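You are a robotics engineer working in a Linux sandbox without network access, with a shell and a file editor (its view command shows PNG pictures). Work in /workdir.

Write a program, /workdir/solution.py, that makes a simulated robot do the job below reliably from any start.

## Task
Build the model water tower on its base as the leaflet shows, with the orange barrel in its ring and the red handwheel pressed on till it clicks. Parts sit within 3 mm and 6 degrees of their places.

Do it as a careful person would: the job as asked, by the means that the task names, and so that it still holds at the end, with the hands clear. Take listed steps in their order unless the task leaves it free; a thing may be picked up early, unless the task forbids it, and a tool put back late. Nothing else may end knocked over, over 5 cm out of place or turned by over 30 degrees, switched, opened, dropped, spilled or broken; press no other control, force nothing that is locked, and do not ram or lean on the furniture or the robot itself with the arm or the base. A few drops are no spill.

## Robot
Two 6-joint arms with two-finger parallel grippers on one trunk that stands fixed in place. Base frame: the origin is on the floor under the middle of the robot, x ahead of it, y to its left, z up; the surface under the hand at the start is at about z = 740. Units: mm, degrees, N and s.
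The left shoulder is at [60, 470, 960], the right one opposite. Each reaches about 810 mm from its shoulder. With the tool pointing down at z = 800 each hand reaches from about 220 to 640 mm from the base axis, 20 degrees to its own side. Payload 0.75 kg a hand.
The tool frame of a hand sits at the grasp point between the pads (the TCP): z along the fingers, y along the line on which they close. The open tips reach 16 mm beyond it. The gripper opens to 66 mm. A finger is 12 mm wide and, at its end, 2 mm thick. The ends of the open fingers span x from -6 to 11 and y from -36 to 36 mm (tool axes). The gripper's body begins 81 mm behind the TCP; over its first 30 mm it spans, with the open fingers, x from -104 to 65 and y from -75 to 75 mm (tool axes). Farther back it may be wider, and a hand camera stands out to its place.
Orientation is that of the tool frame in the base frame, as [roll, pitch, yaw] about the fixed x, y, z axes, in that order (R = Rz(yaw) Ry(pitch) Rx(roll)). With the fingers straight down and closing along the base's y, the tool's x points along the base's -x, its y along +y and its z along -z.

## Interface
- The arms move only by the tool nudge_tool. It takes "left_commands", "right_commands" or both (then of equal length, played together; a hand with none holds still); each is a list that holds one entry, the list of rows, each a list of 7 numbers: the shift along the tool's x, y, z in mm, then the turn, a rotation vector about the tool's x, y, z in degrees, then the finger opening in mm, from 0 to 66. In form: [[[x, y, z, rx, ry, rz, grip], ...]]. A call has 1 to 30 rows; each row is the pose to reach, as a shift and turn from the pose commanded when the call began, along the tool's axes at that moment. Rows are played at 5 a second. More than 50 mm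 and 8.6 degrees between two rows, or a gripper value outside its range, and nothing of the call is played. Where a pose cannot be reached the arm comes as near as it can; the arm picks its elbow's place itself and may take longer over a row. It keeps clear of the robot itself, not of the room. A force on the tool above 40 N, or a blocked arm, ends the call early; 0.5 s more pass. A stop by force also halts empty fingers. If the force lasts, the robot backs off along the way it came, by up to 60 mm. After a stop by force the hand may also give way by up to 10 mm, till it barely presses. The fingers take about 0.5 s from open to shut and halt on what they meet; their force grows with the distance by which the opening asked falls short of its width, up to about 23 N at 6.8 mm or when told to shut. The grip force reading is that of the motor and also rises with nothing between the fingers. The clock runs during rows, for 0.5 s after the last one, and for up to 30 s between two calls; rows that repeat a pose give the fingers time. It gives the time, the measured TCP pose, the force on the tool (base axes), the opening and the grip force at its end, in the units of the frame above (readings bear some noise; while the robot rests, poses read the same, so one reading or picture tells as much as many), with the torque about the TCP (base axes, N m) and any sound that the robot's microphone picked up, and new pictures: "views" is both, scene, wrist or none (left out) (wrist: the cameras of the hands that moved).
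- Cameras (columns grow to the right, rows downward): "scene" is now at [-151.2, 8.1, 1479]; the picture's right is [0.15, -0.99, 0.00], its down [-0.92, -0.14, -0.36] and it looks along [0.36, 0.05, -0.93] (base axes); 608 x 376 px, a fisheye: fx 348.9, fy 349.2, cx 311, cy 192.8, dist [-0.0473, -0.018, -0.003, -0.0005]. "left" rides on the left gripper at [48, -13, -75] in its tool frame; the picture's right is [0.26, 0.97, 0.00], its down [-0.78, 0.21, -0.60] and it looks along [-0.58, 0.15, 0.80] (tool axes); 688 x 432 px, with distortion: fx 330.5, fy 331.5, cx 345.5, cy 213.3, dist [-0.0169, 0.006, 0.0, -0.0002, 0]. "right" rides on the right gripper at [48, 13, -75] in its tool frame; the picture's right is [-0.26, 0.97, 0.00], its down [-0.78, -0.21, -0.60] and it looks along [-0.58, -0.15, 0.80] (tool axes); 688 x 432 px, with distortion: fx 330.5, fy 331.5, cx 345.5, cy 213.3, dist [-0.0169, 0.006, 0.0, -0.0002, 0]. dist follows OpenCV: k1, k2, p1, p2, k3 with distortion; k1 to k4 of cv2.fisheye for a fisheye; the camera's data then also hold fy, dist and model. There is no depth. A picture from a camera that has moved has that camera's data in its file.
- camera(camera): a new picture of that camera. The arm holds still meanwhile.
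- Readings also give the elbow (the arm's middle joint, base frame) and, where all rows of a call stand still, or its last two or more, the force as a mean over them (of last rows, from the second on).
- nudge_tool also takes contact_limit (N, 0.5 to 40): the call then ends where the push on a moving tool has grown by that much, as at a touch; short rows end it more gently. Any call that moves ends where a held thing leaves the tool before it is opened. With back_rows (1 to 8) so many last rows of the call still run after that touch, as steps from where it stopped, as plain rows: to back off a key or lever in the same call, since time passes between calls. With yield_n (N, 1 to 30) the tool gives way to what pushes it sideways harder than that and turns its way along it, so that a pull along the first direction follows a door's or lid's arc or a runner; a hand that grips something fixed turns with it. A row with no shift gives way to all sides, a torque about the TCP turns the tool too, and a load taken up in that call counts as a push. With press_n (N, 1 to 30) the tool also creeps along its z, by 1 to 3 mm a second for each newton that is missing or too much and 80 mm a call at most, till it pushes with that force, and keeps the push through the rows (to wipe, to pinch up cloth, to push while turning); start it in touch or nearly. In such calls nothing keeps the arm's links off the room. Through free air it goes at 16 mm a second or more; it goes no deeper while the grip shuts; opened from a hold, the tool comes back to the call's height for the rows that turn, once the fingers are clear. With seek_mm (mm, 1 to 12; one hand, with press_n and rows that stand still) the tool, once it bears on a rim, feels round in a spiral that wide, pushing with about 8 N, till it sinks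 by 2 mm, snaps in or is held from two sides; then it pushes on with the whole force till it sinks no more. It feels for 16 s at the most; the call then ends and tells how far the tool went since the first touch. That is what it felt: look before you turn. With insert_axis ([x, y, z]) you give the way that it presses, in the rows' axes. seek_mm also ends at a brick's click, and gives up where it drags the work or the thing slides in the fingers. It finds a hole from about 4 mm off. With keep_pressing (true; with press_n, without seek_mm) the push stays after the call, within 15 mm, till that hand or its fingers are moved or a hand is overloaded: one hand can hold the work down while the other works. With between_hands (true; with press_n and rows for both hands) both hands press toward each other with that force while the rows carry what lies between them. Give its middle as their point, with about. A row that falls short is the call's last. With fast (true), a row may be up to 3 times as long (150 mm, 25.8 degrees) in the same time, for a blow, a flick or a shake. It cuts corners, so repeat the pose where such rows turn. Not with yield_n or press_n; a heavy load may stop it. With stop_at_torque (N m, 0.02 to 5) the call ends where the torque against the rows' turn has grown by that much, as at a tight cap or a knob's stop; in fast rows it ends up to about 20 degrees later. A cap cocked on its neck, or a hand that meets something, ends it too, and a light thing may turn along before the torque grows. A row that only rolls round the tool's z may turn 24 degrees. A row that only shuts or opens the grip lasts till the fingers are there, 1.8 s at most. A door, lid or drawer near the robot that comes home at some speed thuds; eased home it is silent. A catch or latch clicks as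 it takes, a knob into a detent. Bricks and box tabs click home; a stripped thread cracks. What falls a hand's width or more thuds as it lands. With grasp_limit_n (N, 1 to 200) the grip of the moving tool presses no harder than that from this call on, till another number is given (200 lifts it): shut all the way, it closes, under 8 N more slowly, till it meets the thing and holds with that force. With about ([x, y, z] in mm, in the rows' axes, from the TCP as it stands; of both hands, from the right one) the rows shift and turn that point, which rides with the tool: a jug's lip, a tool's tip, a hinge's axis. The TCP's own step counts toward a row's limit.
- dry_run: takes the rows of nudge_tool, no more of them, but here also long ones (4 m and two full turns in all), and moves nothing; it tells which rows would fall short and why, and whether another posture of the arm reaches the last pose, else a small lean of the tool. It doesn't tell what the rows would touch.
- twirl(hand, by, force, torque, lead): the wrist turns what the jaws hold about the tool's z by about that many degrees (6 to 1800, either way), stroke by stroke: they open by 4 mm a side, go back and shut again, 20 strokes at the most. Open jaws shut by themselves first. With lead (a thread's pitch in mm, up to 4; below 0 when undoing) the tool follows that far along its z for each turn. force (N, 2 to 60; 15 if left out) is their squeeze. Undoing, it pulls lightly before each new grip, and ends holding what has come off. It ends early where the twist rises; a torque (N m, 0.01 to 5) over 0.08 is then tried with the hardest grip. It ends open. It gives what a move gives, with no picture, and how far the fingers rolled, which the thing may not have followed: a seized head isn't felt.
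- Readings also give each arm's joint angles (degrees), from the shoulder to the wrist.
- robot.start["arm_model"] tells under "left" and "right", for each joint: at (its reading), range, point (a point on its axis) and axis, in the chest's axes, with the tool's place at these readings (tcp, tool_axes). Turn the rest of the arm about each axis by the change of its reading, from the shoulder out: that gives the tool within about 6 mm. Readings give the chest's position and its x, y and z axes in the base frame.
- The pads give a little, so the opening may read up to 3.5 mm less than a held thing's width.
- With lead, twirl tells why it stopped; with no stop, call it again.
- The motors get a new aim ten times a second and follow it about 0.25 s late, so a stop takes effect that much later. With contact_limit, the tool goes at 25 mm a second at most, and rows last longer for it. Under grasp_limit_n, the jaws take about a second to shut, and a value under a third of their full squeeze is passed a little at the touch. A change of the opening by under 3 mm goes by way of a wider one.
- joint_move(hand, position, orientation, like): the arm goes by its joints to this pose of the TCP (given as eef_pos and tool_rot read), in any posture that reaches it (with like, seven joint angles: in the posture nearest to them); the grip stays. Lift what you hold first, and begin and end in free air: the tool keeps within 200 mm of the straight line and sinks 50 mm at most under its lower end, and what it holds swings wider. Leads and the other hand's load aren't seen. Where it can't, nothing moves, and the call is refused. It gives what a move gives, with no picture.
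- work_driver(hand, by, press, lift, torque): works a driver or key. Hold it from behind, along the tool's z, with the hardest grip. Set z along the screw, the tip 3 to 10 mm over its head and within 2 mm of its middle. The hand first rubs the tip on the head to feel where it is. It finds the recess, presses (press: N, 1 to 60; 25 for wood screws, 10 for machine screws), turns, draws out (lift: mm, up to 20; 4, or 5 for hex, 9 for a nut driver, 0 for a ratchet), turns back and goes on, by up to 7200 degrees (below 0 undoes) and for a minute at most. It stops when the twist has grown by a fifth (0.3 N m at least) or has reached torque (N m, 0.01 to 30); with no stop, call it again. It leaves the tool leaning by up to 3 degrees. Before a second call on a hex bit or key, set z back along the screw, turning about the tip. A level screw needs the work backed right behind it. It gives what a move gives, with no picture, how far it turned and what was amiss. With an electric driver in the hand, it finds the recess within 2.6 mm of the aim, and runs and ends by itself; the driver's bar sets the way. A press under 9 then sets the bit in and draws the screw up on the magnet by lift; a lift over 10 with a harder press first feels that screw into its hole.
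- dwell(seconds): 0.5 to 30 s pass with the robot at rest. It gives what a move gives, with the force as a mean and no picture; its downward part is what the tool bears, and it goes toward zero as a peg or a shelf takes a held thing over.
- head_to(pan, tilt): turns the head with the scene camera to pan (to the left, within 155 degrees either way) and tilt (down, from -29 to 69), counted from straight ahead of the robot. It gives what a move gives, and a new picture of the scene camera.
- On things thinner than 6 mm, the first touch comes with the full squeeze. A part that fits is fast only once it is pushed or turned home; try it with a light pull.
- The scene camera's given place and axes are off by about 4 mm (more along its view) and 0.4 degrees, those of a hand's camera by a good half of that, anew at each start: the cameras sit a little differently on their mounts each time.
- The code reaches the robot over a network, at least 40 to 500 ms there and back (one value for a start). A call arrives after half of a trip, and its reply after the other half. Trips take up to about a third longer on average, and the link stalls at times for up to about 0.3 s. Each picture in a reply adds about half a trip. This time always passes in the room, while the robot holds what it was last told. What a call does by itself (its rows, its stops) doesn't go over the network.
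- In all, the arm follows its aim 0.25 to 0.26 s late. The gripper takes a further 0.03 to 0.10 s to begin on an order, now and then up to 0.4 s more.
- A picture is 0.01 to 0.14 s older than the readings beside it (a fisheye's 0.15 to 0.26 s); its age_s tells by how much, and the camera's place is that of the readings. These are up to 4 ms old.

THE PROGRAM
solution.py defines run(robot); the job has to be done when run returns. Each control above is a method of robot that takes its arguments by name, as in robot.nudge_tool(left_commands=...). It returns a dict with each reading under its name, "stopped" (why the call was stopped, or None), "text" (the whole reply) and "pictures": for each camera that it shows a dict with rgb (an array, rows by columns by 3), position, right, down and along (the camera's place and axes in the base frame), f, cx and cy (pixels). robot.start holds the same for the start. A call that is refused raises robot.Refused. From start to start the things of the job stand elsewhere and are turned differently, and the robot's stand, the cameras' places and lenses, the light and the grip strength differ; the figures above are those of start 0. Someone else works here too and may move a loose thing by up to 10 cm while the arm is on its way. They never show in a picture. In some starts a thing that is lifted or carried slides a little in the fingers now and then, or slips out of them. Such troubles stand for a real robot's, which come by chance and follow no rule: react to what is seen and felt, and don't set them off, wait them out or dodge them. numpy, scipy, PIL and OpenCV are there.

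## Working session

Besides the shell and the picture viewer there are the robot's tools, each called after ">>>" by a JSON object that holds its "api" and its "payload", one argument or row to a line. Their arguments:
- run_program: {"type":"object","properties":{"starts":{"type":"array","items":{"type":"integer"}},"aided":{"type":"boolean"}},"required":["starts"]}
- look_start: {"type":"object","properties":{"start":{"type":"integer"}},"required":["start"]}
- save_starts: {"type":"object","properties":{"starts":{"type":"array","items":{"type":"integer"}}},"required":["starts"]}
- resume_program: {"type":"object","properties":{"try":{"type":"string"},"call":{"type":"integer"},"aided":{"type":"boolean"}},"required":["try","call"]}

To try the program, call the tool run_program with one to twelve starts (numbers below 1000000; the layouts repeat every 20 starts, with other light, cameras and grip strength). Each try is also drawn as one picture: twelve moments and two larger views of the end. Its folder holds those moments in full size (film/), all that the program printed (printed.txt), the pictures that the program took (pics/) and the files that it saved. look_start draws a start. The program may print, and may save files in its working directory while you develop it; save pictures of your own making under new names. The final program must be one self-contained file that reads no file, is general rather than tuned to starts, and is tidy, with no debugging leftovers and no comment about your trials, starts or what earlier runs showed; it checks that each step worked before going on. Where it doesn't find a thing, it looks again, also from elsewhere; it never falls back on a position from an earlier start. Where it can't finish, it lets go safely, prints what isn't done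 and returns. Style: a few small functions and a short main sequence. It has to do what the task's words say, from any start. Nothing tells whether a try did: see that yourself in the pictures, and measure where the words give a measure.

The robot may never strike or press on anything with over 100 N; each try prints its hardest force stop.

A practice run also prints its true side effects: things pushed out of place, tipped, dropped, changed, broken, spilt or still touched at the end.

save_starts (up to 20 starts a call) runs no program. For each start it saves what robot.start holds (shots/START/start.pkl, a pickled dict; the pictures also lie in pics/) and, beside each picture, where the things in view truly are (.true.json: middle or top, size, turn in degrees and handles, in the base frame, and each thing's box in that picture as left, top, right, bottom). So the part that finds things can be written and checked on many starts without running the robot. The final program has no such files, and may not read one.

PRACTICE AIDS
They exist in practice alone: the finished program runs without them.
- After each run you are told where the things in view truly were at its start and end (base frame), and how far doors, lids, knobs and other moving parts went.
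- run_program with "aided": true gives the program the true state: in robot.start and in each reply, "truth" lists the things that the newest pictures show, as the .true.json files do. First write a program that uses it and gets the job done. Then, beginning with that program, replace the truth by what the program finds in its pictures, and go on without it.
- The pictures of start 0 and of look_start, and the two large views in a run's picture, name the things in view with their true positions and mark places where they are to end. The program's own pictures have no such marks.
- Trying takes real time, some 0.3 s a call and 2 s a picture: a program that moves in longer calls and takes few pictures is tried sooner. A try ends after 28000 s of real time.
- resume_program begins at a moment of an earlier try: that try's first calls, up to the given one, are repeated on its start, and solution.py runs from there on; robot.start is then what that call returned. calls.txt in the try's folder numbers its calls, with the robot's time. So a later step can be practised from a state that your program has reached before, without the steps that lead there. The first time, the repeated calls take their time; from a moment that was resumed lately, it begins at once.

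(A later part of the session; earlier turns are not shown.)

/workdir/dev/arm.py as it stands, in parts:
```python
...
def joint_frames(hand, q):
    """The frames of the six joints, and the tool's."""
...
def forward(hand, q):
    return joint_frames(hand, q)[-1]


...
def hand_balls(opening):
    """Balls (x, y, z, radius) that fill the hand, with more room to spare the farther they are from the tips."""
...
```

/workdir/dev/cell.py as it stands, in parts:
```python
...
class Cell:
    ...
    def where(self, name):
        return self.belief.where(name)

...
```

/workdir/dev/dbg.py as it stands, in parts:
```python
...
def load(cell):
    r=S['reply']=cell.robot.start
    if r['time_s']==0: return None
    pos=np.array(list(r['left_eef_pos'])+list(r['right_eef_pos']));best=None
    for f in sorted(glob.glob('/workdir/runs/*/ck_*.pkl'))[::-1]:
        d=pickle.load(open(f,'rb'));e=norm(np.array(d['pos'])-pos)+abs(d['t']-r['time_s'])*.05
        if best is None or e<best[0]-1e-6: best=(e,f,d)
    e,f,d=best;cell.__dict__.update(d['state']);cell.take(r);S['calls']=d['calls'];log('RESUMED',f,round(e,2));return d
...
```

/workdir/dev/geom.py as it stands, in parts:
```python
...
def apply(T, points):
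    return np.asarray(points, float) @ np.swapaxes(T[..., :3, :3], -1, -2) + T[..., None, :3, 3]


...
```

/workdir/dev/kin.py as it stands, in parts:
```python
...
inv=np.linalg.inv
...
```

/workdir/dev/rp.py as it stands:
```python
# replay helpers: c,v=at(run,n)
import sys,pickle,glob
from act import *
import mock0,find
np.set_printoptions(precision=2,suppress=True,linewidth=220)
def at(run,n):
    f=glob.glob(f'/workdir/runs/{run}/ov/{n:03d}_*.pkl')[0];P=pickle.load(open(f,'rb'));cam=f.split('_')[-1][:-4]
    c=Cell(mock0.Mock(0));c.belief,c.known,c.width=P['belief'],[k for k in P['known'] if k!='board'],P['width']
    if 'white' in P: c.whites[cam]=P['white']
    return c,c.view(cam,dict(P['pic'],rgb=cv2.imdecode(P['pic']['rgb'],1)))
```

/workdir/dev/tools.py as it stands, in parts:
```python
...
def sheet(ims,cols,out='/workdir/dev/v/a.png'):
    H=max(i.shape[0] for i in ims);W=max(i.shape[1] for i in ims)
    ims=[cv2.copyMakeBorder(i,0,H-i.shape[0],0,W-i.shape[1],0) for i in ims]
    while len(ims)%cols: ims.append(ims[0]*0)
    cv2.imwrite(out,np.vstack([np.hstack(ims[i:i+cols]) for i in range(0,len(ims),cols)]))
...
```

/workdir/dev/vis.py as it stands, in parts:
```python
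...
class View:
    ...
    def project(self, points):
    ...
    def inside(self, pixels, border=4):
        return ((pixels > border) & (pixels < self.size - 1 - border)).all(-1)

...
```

View /workdir/runs/020_start11/film.png

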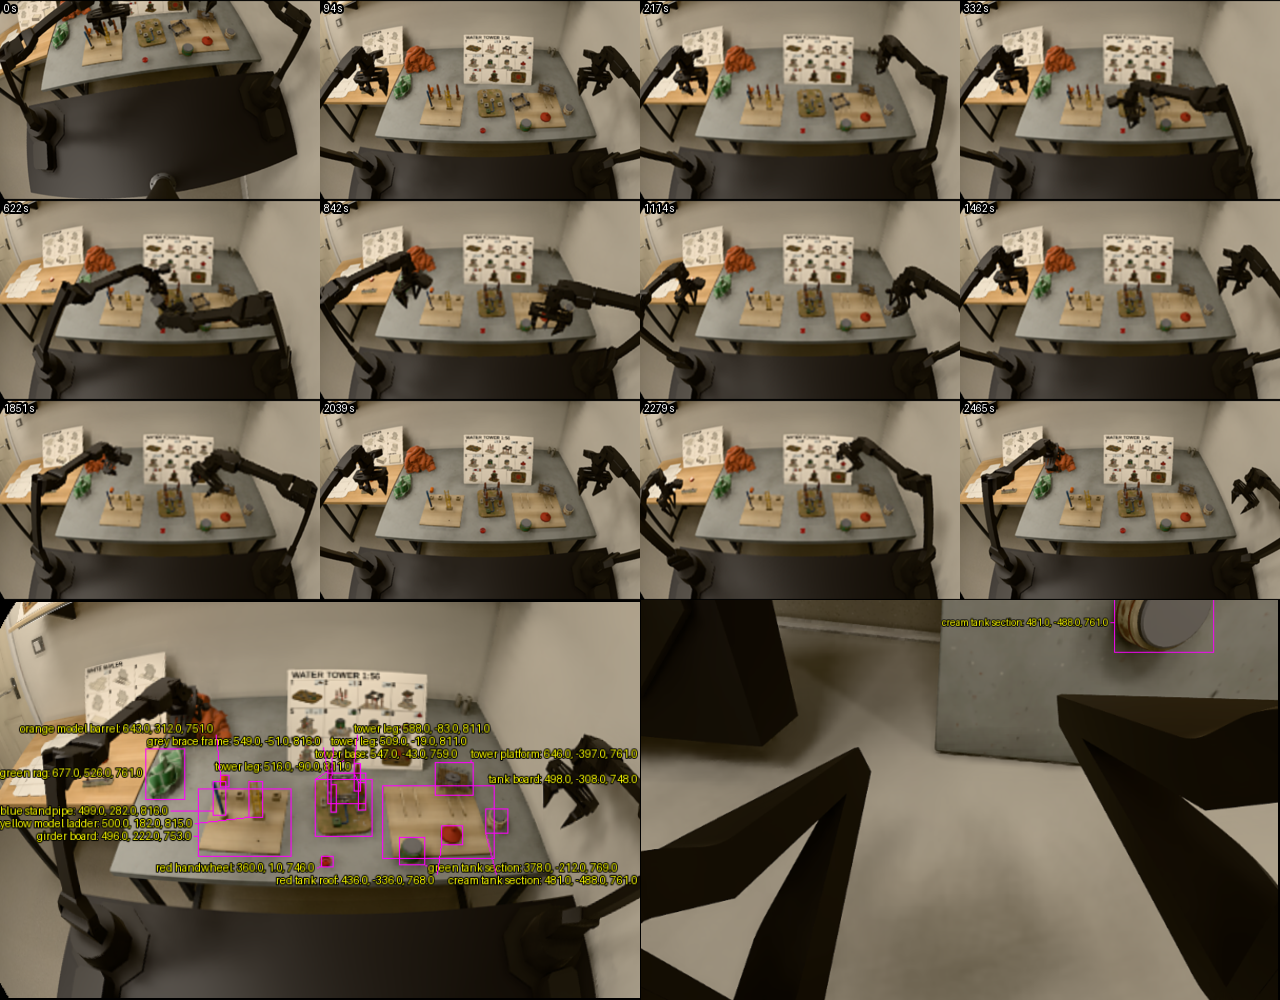

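```bash
cd /workdir/dev; python ov.py 020_start11 3 420 33 33n 33f 49 444 444n; python - <<'E'
import pickle
from act import *
np.set_printoptions(precision=1,suppress=True,linewidth=220)
for run,ns in (('020_start11',(414,450)),('020_start9',None)):
    J=[];f=open(f'/workdir/runs/{run}/joints.pkl','rb')
    while True:
        try: J.append(pickle.load(f))
        except EOFError: break
    if ns is None:
        ns=[int(l.split()[1][1:]) for l in open(f'/workdir/runs/{run}/log.txt') if 'restart' in l and ' #0 ' not in l and ' #1 ' not in l]
    for j in J:
        if j['n']-1 in ns or j['n'] in ns:
            F=joint_frames(j['hand'],j['q']);print(run,j['n'],j['hand'],'q0',j['q0'],'goal',j['cs'][-1],'q',j['q'],'\n   elbow',F[2][:3,3],'wrist',F[3][:3,3],'tcp',F[6][:3,3],'W',j['W'],'goal tcp',forward(j['hand'],j['cs'][-1])[:3,3])
            b=apply(F[6],hand_balls(66)[:,:3]);print('   min y of hand',(b[:,1]-hand_balls(66)[:,3]).min(), 'at',b[b[:,1].argmin()])
E
```

```text
020_start11 415 right q0 [ -9.7 -11.9 120.7  -2.3  68.8  83.8] goal [-9.  31.9 60.3  7.  77.  33.2] q [ -8.5   4.3 100.    1.3  71.7  68.4] 
   elbow [ 141.1 -482.1 1254.6] wrist [ 428.6 -524.8 1180.4] tcp [ 442.8 -522.7  981.2] W [ 0.1 -0.1 -1.  -0.  -0.   0. ] goal tcp [ 603.4 -532.   976.7]
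   min y of hand -633.1329012962809 at [ 451.1 -601.1 1111.3]
020_start11 451 right q0 [-20.1  -6.6 115.2  -1.1  69.  -73.6] goal [-13.5 -15.8 123.2  -2.7  68.9  80.2] q [-12.6 -12.7 121.6  -1.5  69.   41.5] 
   elbow [  52.5 -468.3 1265.8] wrist [ 329.5 -530.  1168.3] tcp [ 335.5 -536.4  968.8] W [-0.8  0.7 -0.8 -0.   0.   0. ] goal tcp [ 325.1 -542.7  976. ]
   min y of hand -627.6909065623793 at [ 378.5 -595.7 1102.1]
020_start9 534 right q0 [-15.2  15.   87.6  -0.7  79.6 -69.6] goal [-22.3 -11.2 118.7  -2.3  72.  -11.5] q [-17.8  -6.9 114.6   0.   72.9 -21.8] 
   elbow [  81.9 -477.  1265. ] wrist [ 354.1 -564.2 1173.9] tcp [ 352.3 -563.6  974.2] W [ 1.4  0.5 -0.9 -0.1  0.   0. ] goal tcp [ 323.6 -586.4  976.3]
   min y of hand -646.2177308751529 at [ 350.4 -624.2 1070. ]
020_start9 573 right q0 [-15.7  -0.2 107.6  -0.2  72.9 -33.5] goal [-14.9 -16.5 124.1  -2.2  72.5  65.6] q [-12.9 -13.8 122.6  -1.3  72.6  47.1] 
   elbow [  46.7 -467.  1265.6] wrist [ 323.6 -530.1 1168.8] tcp [ 317.7 -533.2  969.2] W [ 2.  -0.3  0.6 -0.   0.1  0. ] goal tcp [ 306.9 -543.2  974.4]
   min y of hand -631.3529733756051 at [ 361.5 -599.4 1099. ]
020_start9 607 right q0 [-10.9 -11.5 120.3  -1.4  72.3  75.1] goal [-13.2   5.4 101.    5.3  64.1  55.2] q [-10.7  -8.1 116.6   1.   70.6  75.3] 
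   elbow [  76.4 -473.1 1265.4] wrist [ 355.9 -525.9 1170.2] tcp [ 359.6 -523.2  970.6] W [-0.9 -0.9 -0.7 -0.  -0.1 -0. ] goal tcp [ 461.7 -547.   971.9]
   min y of hand -635.7751091156016 at [ 362.3 -603.8 1099.6]
```

View /workdir/dev/v/a.png

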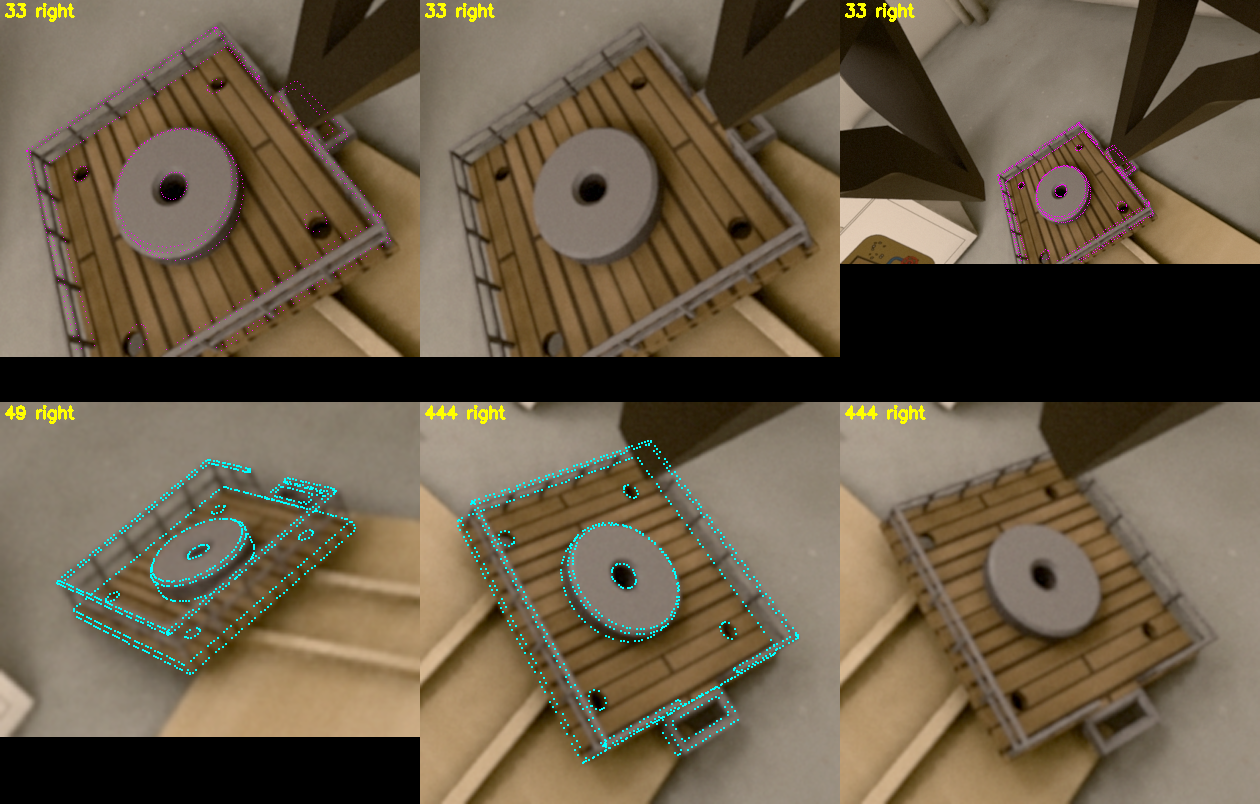

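```bash
cd /workdir/dev; cat > w1.py <<'E'
from rp import *
from tools import sheet
ims=[]
for run,n in (('020_start11',31),('020_start11',59),('020_start11',407),('020_start11',409)):
    c,v=at(run,n);eye=c.where(v.eye);im=np.clip(255*(v.rgb[...,::-1]/255.)**.7,0,255).astype(np.uint8).copy()
    for z,col in((740,(0,255,255)),(0,(255,0,255))):
        for y in(-550,-600,-650,-700):
            P=apply(inv(eye),[(x,y,z) for x in range(0,1100,20)]);P=P[P[:,2]>20];px=v.project(P)
            for p in px[v.inside(px)]: cv2.circle(im,tuple(p.round().astype(int).tolist()),1,col,-1)
            ok=px[v.inside(px,20)]
            if len(ok): cv2.putText(im,str(y),tuple(ok[(len(ok)*(-y-500))//260].round().astype(int).tolist()),0,.4,col,1)
    ims.append(im)
sheet(ims,2)
E
python w1.py
```

```text
(no output)
```

View /workdir/dev/v/a.png

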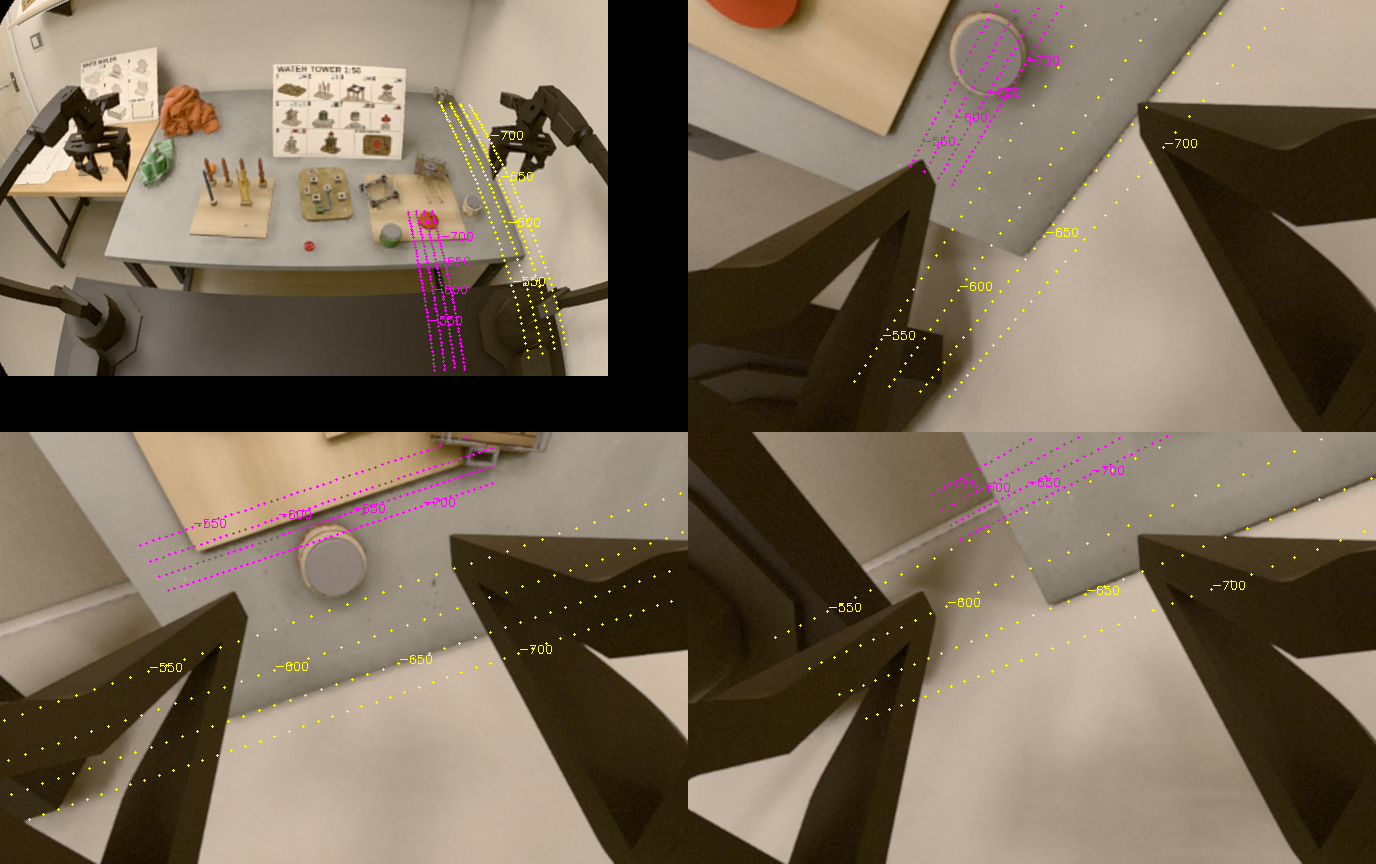

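```bash
cd /workdir/runs/020_start9; grep -n -E "find|!!|SOUND|plan|CHECK" log.txt | cut -c1-200 | head -60; awk '/install ladder/{p=1} p{print; n++} n>48{exit}' log.txt | cut -c1-230
```

```text
8:   9.4 #5  find base
30:  60.5 #23  find rack
37:  71.9 #27  find platform
47:  92.5 #34  find frame
56: 107.2 #40  find green
65: 123.8 #46  find roof
110: 197.9 #82  find cream
128: 231.7 #93  find barrel
138: 258.6 #101  find wheel
149: 291.2 #111  CHECKPOINT survey 111
152: 291.2 #111    plan base right lean 30 w21 from [503.6 -22.4 740. ] -71 tilt 0 to seat [481.6  13.6 740. ] -84 0.1s
171: 322.5 #125     !! Trouble the base is not seen in the hand
177: 324.9 #127     !! Trouble the base is not seen in the hand
182: 330.2 #130    !! Trouble the base is not seen in the hand
183: 330.2 #130   find base
193: 343.2 #136    plan base right lean 30 w21 from [502.1 -23.2 739.7] -78 tilt 0 to seat [480.1  12.8 739.7] -78 0.1s
222: 393.3 #159   find base
232: 412.9 #166  CHECKPOINT base 166
235: 412.9 #166    plan leg 1 left lean 10 w10 from [533.9 169.  748.7] -8 tilt 0 to seat [437.   38.8 755.2] -78 0.1s
287: 478.9 #203  CHECKPOINT leg 1 203
290: 478.9 #203    plan leg 2 left lean 20 w10 from [541.9 221.6 748.8] -9 tilt 0 to seat [508.   54.2 755.5] -77 0.1s
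341: 537.7 #239  CHECKPOINT leg 2 239
344: 537.7 #239    plan leg 3 left lean 20 w10 from [549.7 274.4 749.1] -8 tilt 0 to seat [453.4 -31.9 755.4] -77 0.1s
398: 604.1 #279  CHECKPOINT leg 3 279
401: 604.1 #279    plan leg 4 left lean 40 w10 from [557.5 326.9 749.1] -9 tilt 0 to seat [523.5 -16.5 756. ] -78 0.1s
455: 669.2 #318  CHECKPOINT leg 4 318
458: 669.2 #318    plan frame right lean 20 w4 from [ 489.  -224.2  758. ] 10 tilt 7 to seat [480.4  11.2 809.1] -78 0.1s
530: 738.5 #357  CHECKPOINT frame 357
533: 738.5 #357    plan platform right lean 30 w49.5 from [ 565.1 -367.2  759.5] 24 tilt 1 to seat [480.6  10.6 860. ] -78 0.1s
597: 790.5 #388  CHECKPOINT platform 388
600: 790.5 #388    plan ladder left lean 40 w22 from [465.4 219.2 749.2] -98 tilt 0 to seat [423.4  -1.6 755.8] -77 0.1s
617: 813.5 #401       SOUND None ['heard: thud']
682: 887.0 #447  CHECKPOINT ladder 447
685: 887.0 #447    plan pipe left lean 30 w10 from [480.  318.3 749.3] -8 tilt 0 to seat [480.9  10.1 756.1] -78 0.3s
689: 891.0 #449     !! Lost the pipe is not where it should be
690: 891.0 #449   find rack
744:1022.9 #494    !! Trouble the rack is nowhere to be seen
745:1022.9 #494   find rack
794:1132.9 #534     !! Trouble the right arm was stopped: stopped in row 11 (right hand): the force on the tool passed its limit at 40 N (the readings are from after the stop); the commanded pose is n
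795:1132.9 #534   find rack
843:1236.4 #573     !! Trouble the right arm was stopped: stopped in row 15 (right hand): the arm was blocked (hand on something outside); the commanded pose is now the measured one
844:1236.4 #573   find rack
883:1318.1 #607     !! Trouble the right arm was stopped: stopped in row 4 (right hand): the force on the tool passed its limit at 40 N (the readings are from after the stop); the commanded pose is no
884:1318.1 #607   find rack
934:1426.5 #650    !! Trouble the rack is nowhere to be seen
935:1426.5 #650   find rack
993:1552.5 #697    !! Trouble the rack is nowhere to be seen
994:1552.5 #697   find rack
1042:1678.8 #738    !! Trouble the rack is nowhere to be seen
1043:1678.8 #738   find rack
1091:1794.6 #779    !! Trouble the rack is nowhere to be seen
1092:1794.6 #779   find rack
1138:1900.9 #818    !! Trouble the rack is nowhere to be seen
1139:1900.9 #818   find rack
1185:2014.2 #857    !! Trouble the rack is nowhere to be seen
1186:2014.2 #857   find rack
1234:2138.9 #898    !! Trouble the rack is nowhere to be seen
1235:2138.9 #898   !! Trouble the pipe could not be fitted
 790.5 #388  install ladder
 790.5 #388   transfer ladder 0.0
 790.5 #388    plan ladder left lean 40 w22 from [465.4 219.2 749.2] -98 tilt 0 to seat [423.4  -1.6 755.8] -77 0.1s
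 790.5 #388    pick left ladder [ 22 0] 30
 790.5 #388     travel left
 794.0 #390     see 390_left ladder True m0.56 n450 d[ 0.3 -2.5  0.9 -3.7 -0.2  0.1] sd[2.8 2.8 2.1 2.7 2.7 2.7] 
 796.2 #391     grip left 38 -> 38.0
 797.8 #392     slide left by [ 18.4  -2.2 -10.5] miss [-1.8  0.9  0.2] [-0.1 -0.1 -0.1] F[-4.1  3.4 -0.8] w38.0
 797.8 #393     see 393_left ladder True m0.56 n450 d[-0.2 -0.4  0.1 -0.3  0.  -0.3] sd[0.5 0.5 0.8 0.2 0.1 0.7] 
 799.7 #394     slide left by [ 12.1  -2.2 -13.8] miss [-1.2  1.3  0.5] [ 0.3  0.2 -0.2] F[-3.4  2.7  1. ] w38.0
 799.7 #395     see 395_left ladder True m0.56 n450 d[-0.3 -0.3  0.  -0.2  0.  -0.2] sd[0.3 0.4 0.6 0.2 0.1 0.5] 
 801.5 #396     slide left by [ 10.   -2.4 -12.6] miss [-1.1 -0.4 -0.2] [ 0.1 -0.1  0. ] F[-4.1  2.3  1.6] w38.0
 803.0 #397     grip left 0 -> 20.8
 804.8 #398     slide left by [ 0.  0. 30.] miss [-1.7  1.  -7.9] [ 0.4  0.8 -0.2] F[ 0.3 -0.5 -5.7] w20.8
 804.8 #399     see 399_left ladder True m0.46 n450 d[-0.4 -2.5 -0.3 -1.   0.2  0.7] sd[2.7 5.7 1.  2.5 1.2 1.2] 
 804.8 #399    insert left ladder
 804.8 #399     carry left ladder
 804.8 #399      travel right
 808.8 #400      travel left
 813.5 #401       SOUND None ['heard: thud']
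 813.5 #401     watch left ladder 108.9
 813.5 #401      travel right
 817.4 #402     pass_gate left ladder [108.9 platform] 19
 817.4 #404      see 403_right platform True m0.48 n450 d[ 0.4 -0.1 -0.1 -0.   0.1 -0.7] sd[1.  1.  0.6 0.7 0.7 0.9] 
 817.4 #404      see 404_left platform True m0.57 n450 d[ 0.3 -0.2 -0.5 -0.2  0.1  0.1] sd[0.7 0.7 0.6 0.2 0.2 0.3] 
 817.4 #404      see 403_right ladder True m0.64 n269 d[-2.2  0.  -0.8  0.1  0.9 -1.4] sd[1.9 4.  1.  1.8 0.9 1. ] 
 817.4 #404      see 404_left ladder True m0.40 n450 d[ 1.1  0.1  0.1 -0.2 -0.4  0.2] sd[1.  0.3 0.4 0.2 0.5 0.3] 
 820.1 #405      slide left by [  0.7   0.8 -14.6] miss [-0.1 -0.5  4.2] [-0.1 -0.1  0.1] F[ 3.8 -9.3  2.8] w20.8
 821.1 #406      slide left by [ 0.1  0.5 -4.2] miss [-0.2 -0.8  3.7] [-0.2 -0.1  0.2] F[ 4.2 -8.9  1.8] w20.8
 822.3 #407      slide left by [ 0.2  0.8 -3.7] miss [-0.  -0.1 -3.7] [ 0.1  0.2 -0.3] F[  4.7 -11.3   2.6] w20.8
 823.3 #408      slide left by [0.  0.1 3.7] miss [ 0.5  0.1 -1.1] [-0.   0.1 -0.2] F[-3.5  7.6 -2.2] w20.8
 823.3 #410      see 409_right platform True m0.49 n450 d[-0.1  0.   0.2  0.  -0.   0. ] sd[0.4 0.3 0.3 0.2 0.2 0.2] 
 823.3 #410      see 410_left platform True m0.56 n450 d[ 0.4 -0.1 -0.1 -0.1  0.   0. ] sd[0.4 0.4 0.4 0.2 0.2 0.2] 
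 823.3 #410      see 409_right ladder True m0.57 n279 d[-1.4  0.1  0.   0.2  0.6 -0.5] sd[1.9 4.  0.8 1.8 0.9 0.9] 
 823.3 #410      see 410_left ladder True m0.37 n450 d[ 1.3 -0.   0.2 -0.2 -0.5  0.3] sd[1.  0.3 0.4 0.2 0.5 0.3] 
 825.4 #411      slide left by [-0.3 -0.4 -1.7] miss [0.3 1.  2.5] [ 0.1 -0.2  0.1] F[-4.4  9.6 -2. ] w20.8
 826.4 #412      slide left by [-0.3 -1.  -2.5] miss [-0.4 -0.4  1. ] [-0.3 -0.2  0.3] F[ 1.6 -2.1  3. ] w20.8
 827.5 #413      slide left by [ 0.4  0.4 -1. ] miss [-0.3 -0.2 -2.2] [ 0.1  0.3 -0.3] F[0.2 0.  0.7] w20.8
 828.5 #414      slide left by [0.3 0.2 2.2] miss [0.  0.6 1.9] [0.1 0.1 0.1] F[-4.4 10.  -2.5] w20.8
 828.5 #414      sink left ladder 102.9
 830.3 #415       slide left by [ -0.   -0.6 -13.4] miss [-0.1 -0.   0.9] [0.1 0.1 0. ] F[  3.9 -10.3   1.5] w20.8
 830.3 #415      sink left ladder 19
 832.3 #416       slide left by [  0.1   0.  -16. ] miss [ 0.1 -0.7  1.1] [-0.1  0.  -0.1] F[ 3.8 -9.3  1. ] w20.8
 834.1 #417       slide left by [ -0.1   0.7 -16. ] miss [-0.5 -0.5  1.9] [-0.2  0.  -0.1] F[ 0.7 -2.3  1.8] w20.8
 835.8 #418       slide left by [  0.5   0.5 -16. ] miss [-0.1 -1.2  3.4] [-0.2 -0.  -0.1] F[ 0.7 -1.3  2.1] w20.8
 837.6 #419       slide left by [  0.1   1.2 -16. ] miss [-0.2 -0.6  3. ] [-0.2 -0.  -0.1] F[ 0.9 -2.   2.8] w20.8
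 839.5 #420       slide left by [  0.2   0.6 -16. ] miss [-0.7 -0.5  3.9] [-0.2 -0.1  0.1] F[ 0.2 -1.   2. ] w20.8
 841.3 #421       slide left by [  0.7   0.5 -16. ] miss [-0.7 -0.9  3.7] [-0.4 -0.1 -0. ] F[ 0.7 -1.8  2. ] w20.8
 842.3 #422       slide left by [ 0.7  0.9 -5.8] miss [-1.1 -0.2  2.8] [-0.3 -0.1 -0. ] F[ 0.1 -1.8  1.6] w20.8
```

```bash
cd /workdir/runs/020_start5; grep -n -E "find|!!|SOUND|plan|CHECK" log.txt | cut -c1-200 | head -50
```

```text
8:   9.5 #5  find base
30:  68.4 #23  find rack
37:  79.9 #27  find platform
47: 110.5 #35  find frame
56: 128.4 #41  find green
66: 151.1 #48  find roof
75: 166.1 #54  find cream
96: 204.9 #66  find barrel
124: 267.8 #85  find wheel
135: 294.1 #94  CHECKPOINT survey 94
138: 294.1 #94    plan base right lean 30 w21 from [542.1 -56.5 739.8] 169 tilt 0 to seat [520.1 -20.5 739.8] -106 0.1s
155: 324.8 #107       !! Trouble the right arm was stopped: stopped in row 6 (right hand): the arm was blocked; the commanded pose is now the measured one
171: 339.8 #118   find base
181: 354.9 #124    plan base right lean 30 w21 from [537.9 -58.1 739.8] 170 tilt 0 to seat [515.9 -22.1 739.8] -105 0.1s
201: 388.2 #139     !! Trouble the base is not seen in the hand
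207: 393.8 #141     !! Trouble the base is not seen in the hand
212: 399.1 #144    !! Trouble the base is not seen in the hand
213: 399.1 #144   find base
222: 408.4 #149    plan base right lean 30 w21 from [528.8 -61.1 743.6] 125 tilt 1 to seat [506.8 -25.1 743.6] 112 0.1s
248: 441.5 #169   find base
257: 455.4 #175  CHECKPOINT base 175
260: 455.4 #175    plan leg 1 left lean 40 w10 from [598.1 127.2 748. ] -7 tilt 0 to seat [553.4 -46.6 754.6] 112 3.2s
316: 523.3 #217  CHECKPOINT leg 1 217
319: 523.3 #217    plan leg 2 left lean 40 w10 from [604.4 179.9 747.7] -7 tilt 0 to seat [485.9 -74.1 753.8] 111 0.1s
397: 616.3 #275  CHECKPOINT leg 2 275
400: 616.3 #275    plan leg 3 left lean 30 w10 from [611.2 232.7 747.8] -7 tilt 0 to seat [527.3  18.9 754.1] 112 0.0s
460: 694.3 #321  CHECKPOINT leg 3 321
463: 694.3 #321    plan leg 4 left lean 20 w10 from [617.7 285.5 747.8] -7 tilt 0 to seat [459.4  -6.7 753.8] 112 0.1s
516: 756.3 #359  CHECKPOINT leg 4 359
519: 756.3 #359    plan frame right lean 20 w4 from [ 477.2 -437.8  749.9] 3 tilt 9 to seat [506.6 -27.  807. ] 111 0.0s
592: 836.8 #401  CHECKPOINT frame 401
595: 836.8 #401    plan platform right lean 30 w49.5 from [ 612.4 -370.8  756.2] -68 tilt 0 to seat [507.  -27.3 858. ] 111 0.1s
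611: 859.6 #414       !! Trouble the platform slipped out
616: 864.5 #417   find platform
625: 874.2 #422    plan platform right lean 30 w49.5 from [ 603.3 -375.6  756.2] -68 tilt 1 to seat [506.8 -27.2 857.9] 111 0.1s
689: 928.4 #454  CHECKPOINT platform 454
692: 928.4 #454    !! Trouble there is no way to grip the ladder
693: 928.4 #454   find rack
700: 945.9 #458   find ladder
708: 954.9 #462    !! Trouble there is no way to grip the ladder
709: 954.9 #462   find ladder
717: 968.7 #466    !! Trouble there is no way to grip the ladder
718: 968.7 #466   find ladder
726: 982.8 #470    !! Trouble there is no way to grip the ladder
727: 982.8 #470   find ladder
735: 996.8 #474    !! Trouble there is no way to grip the ladder
736: 996.8 #474   find ladder
744:1011.3 #478    !! Trouble there is no way to grip the ladder
745:1011.3 #478   find ladder
753:1025.1 #482    !! Trouble there is no way to grip the ladder
```

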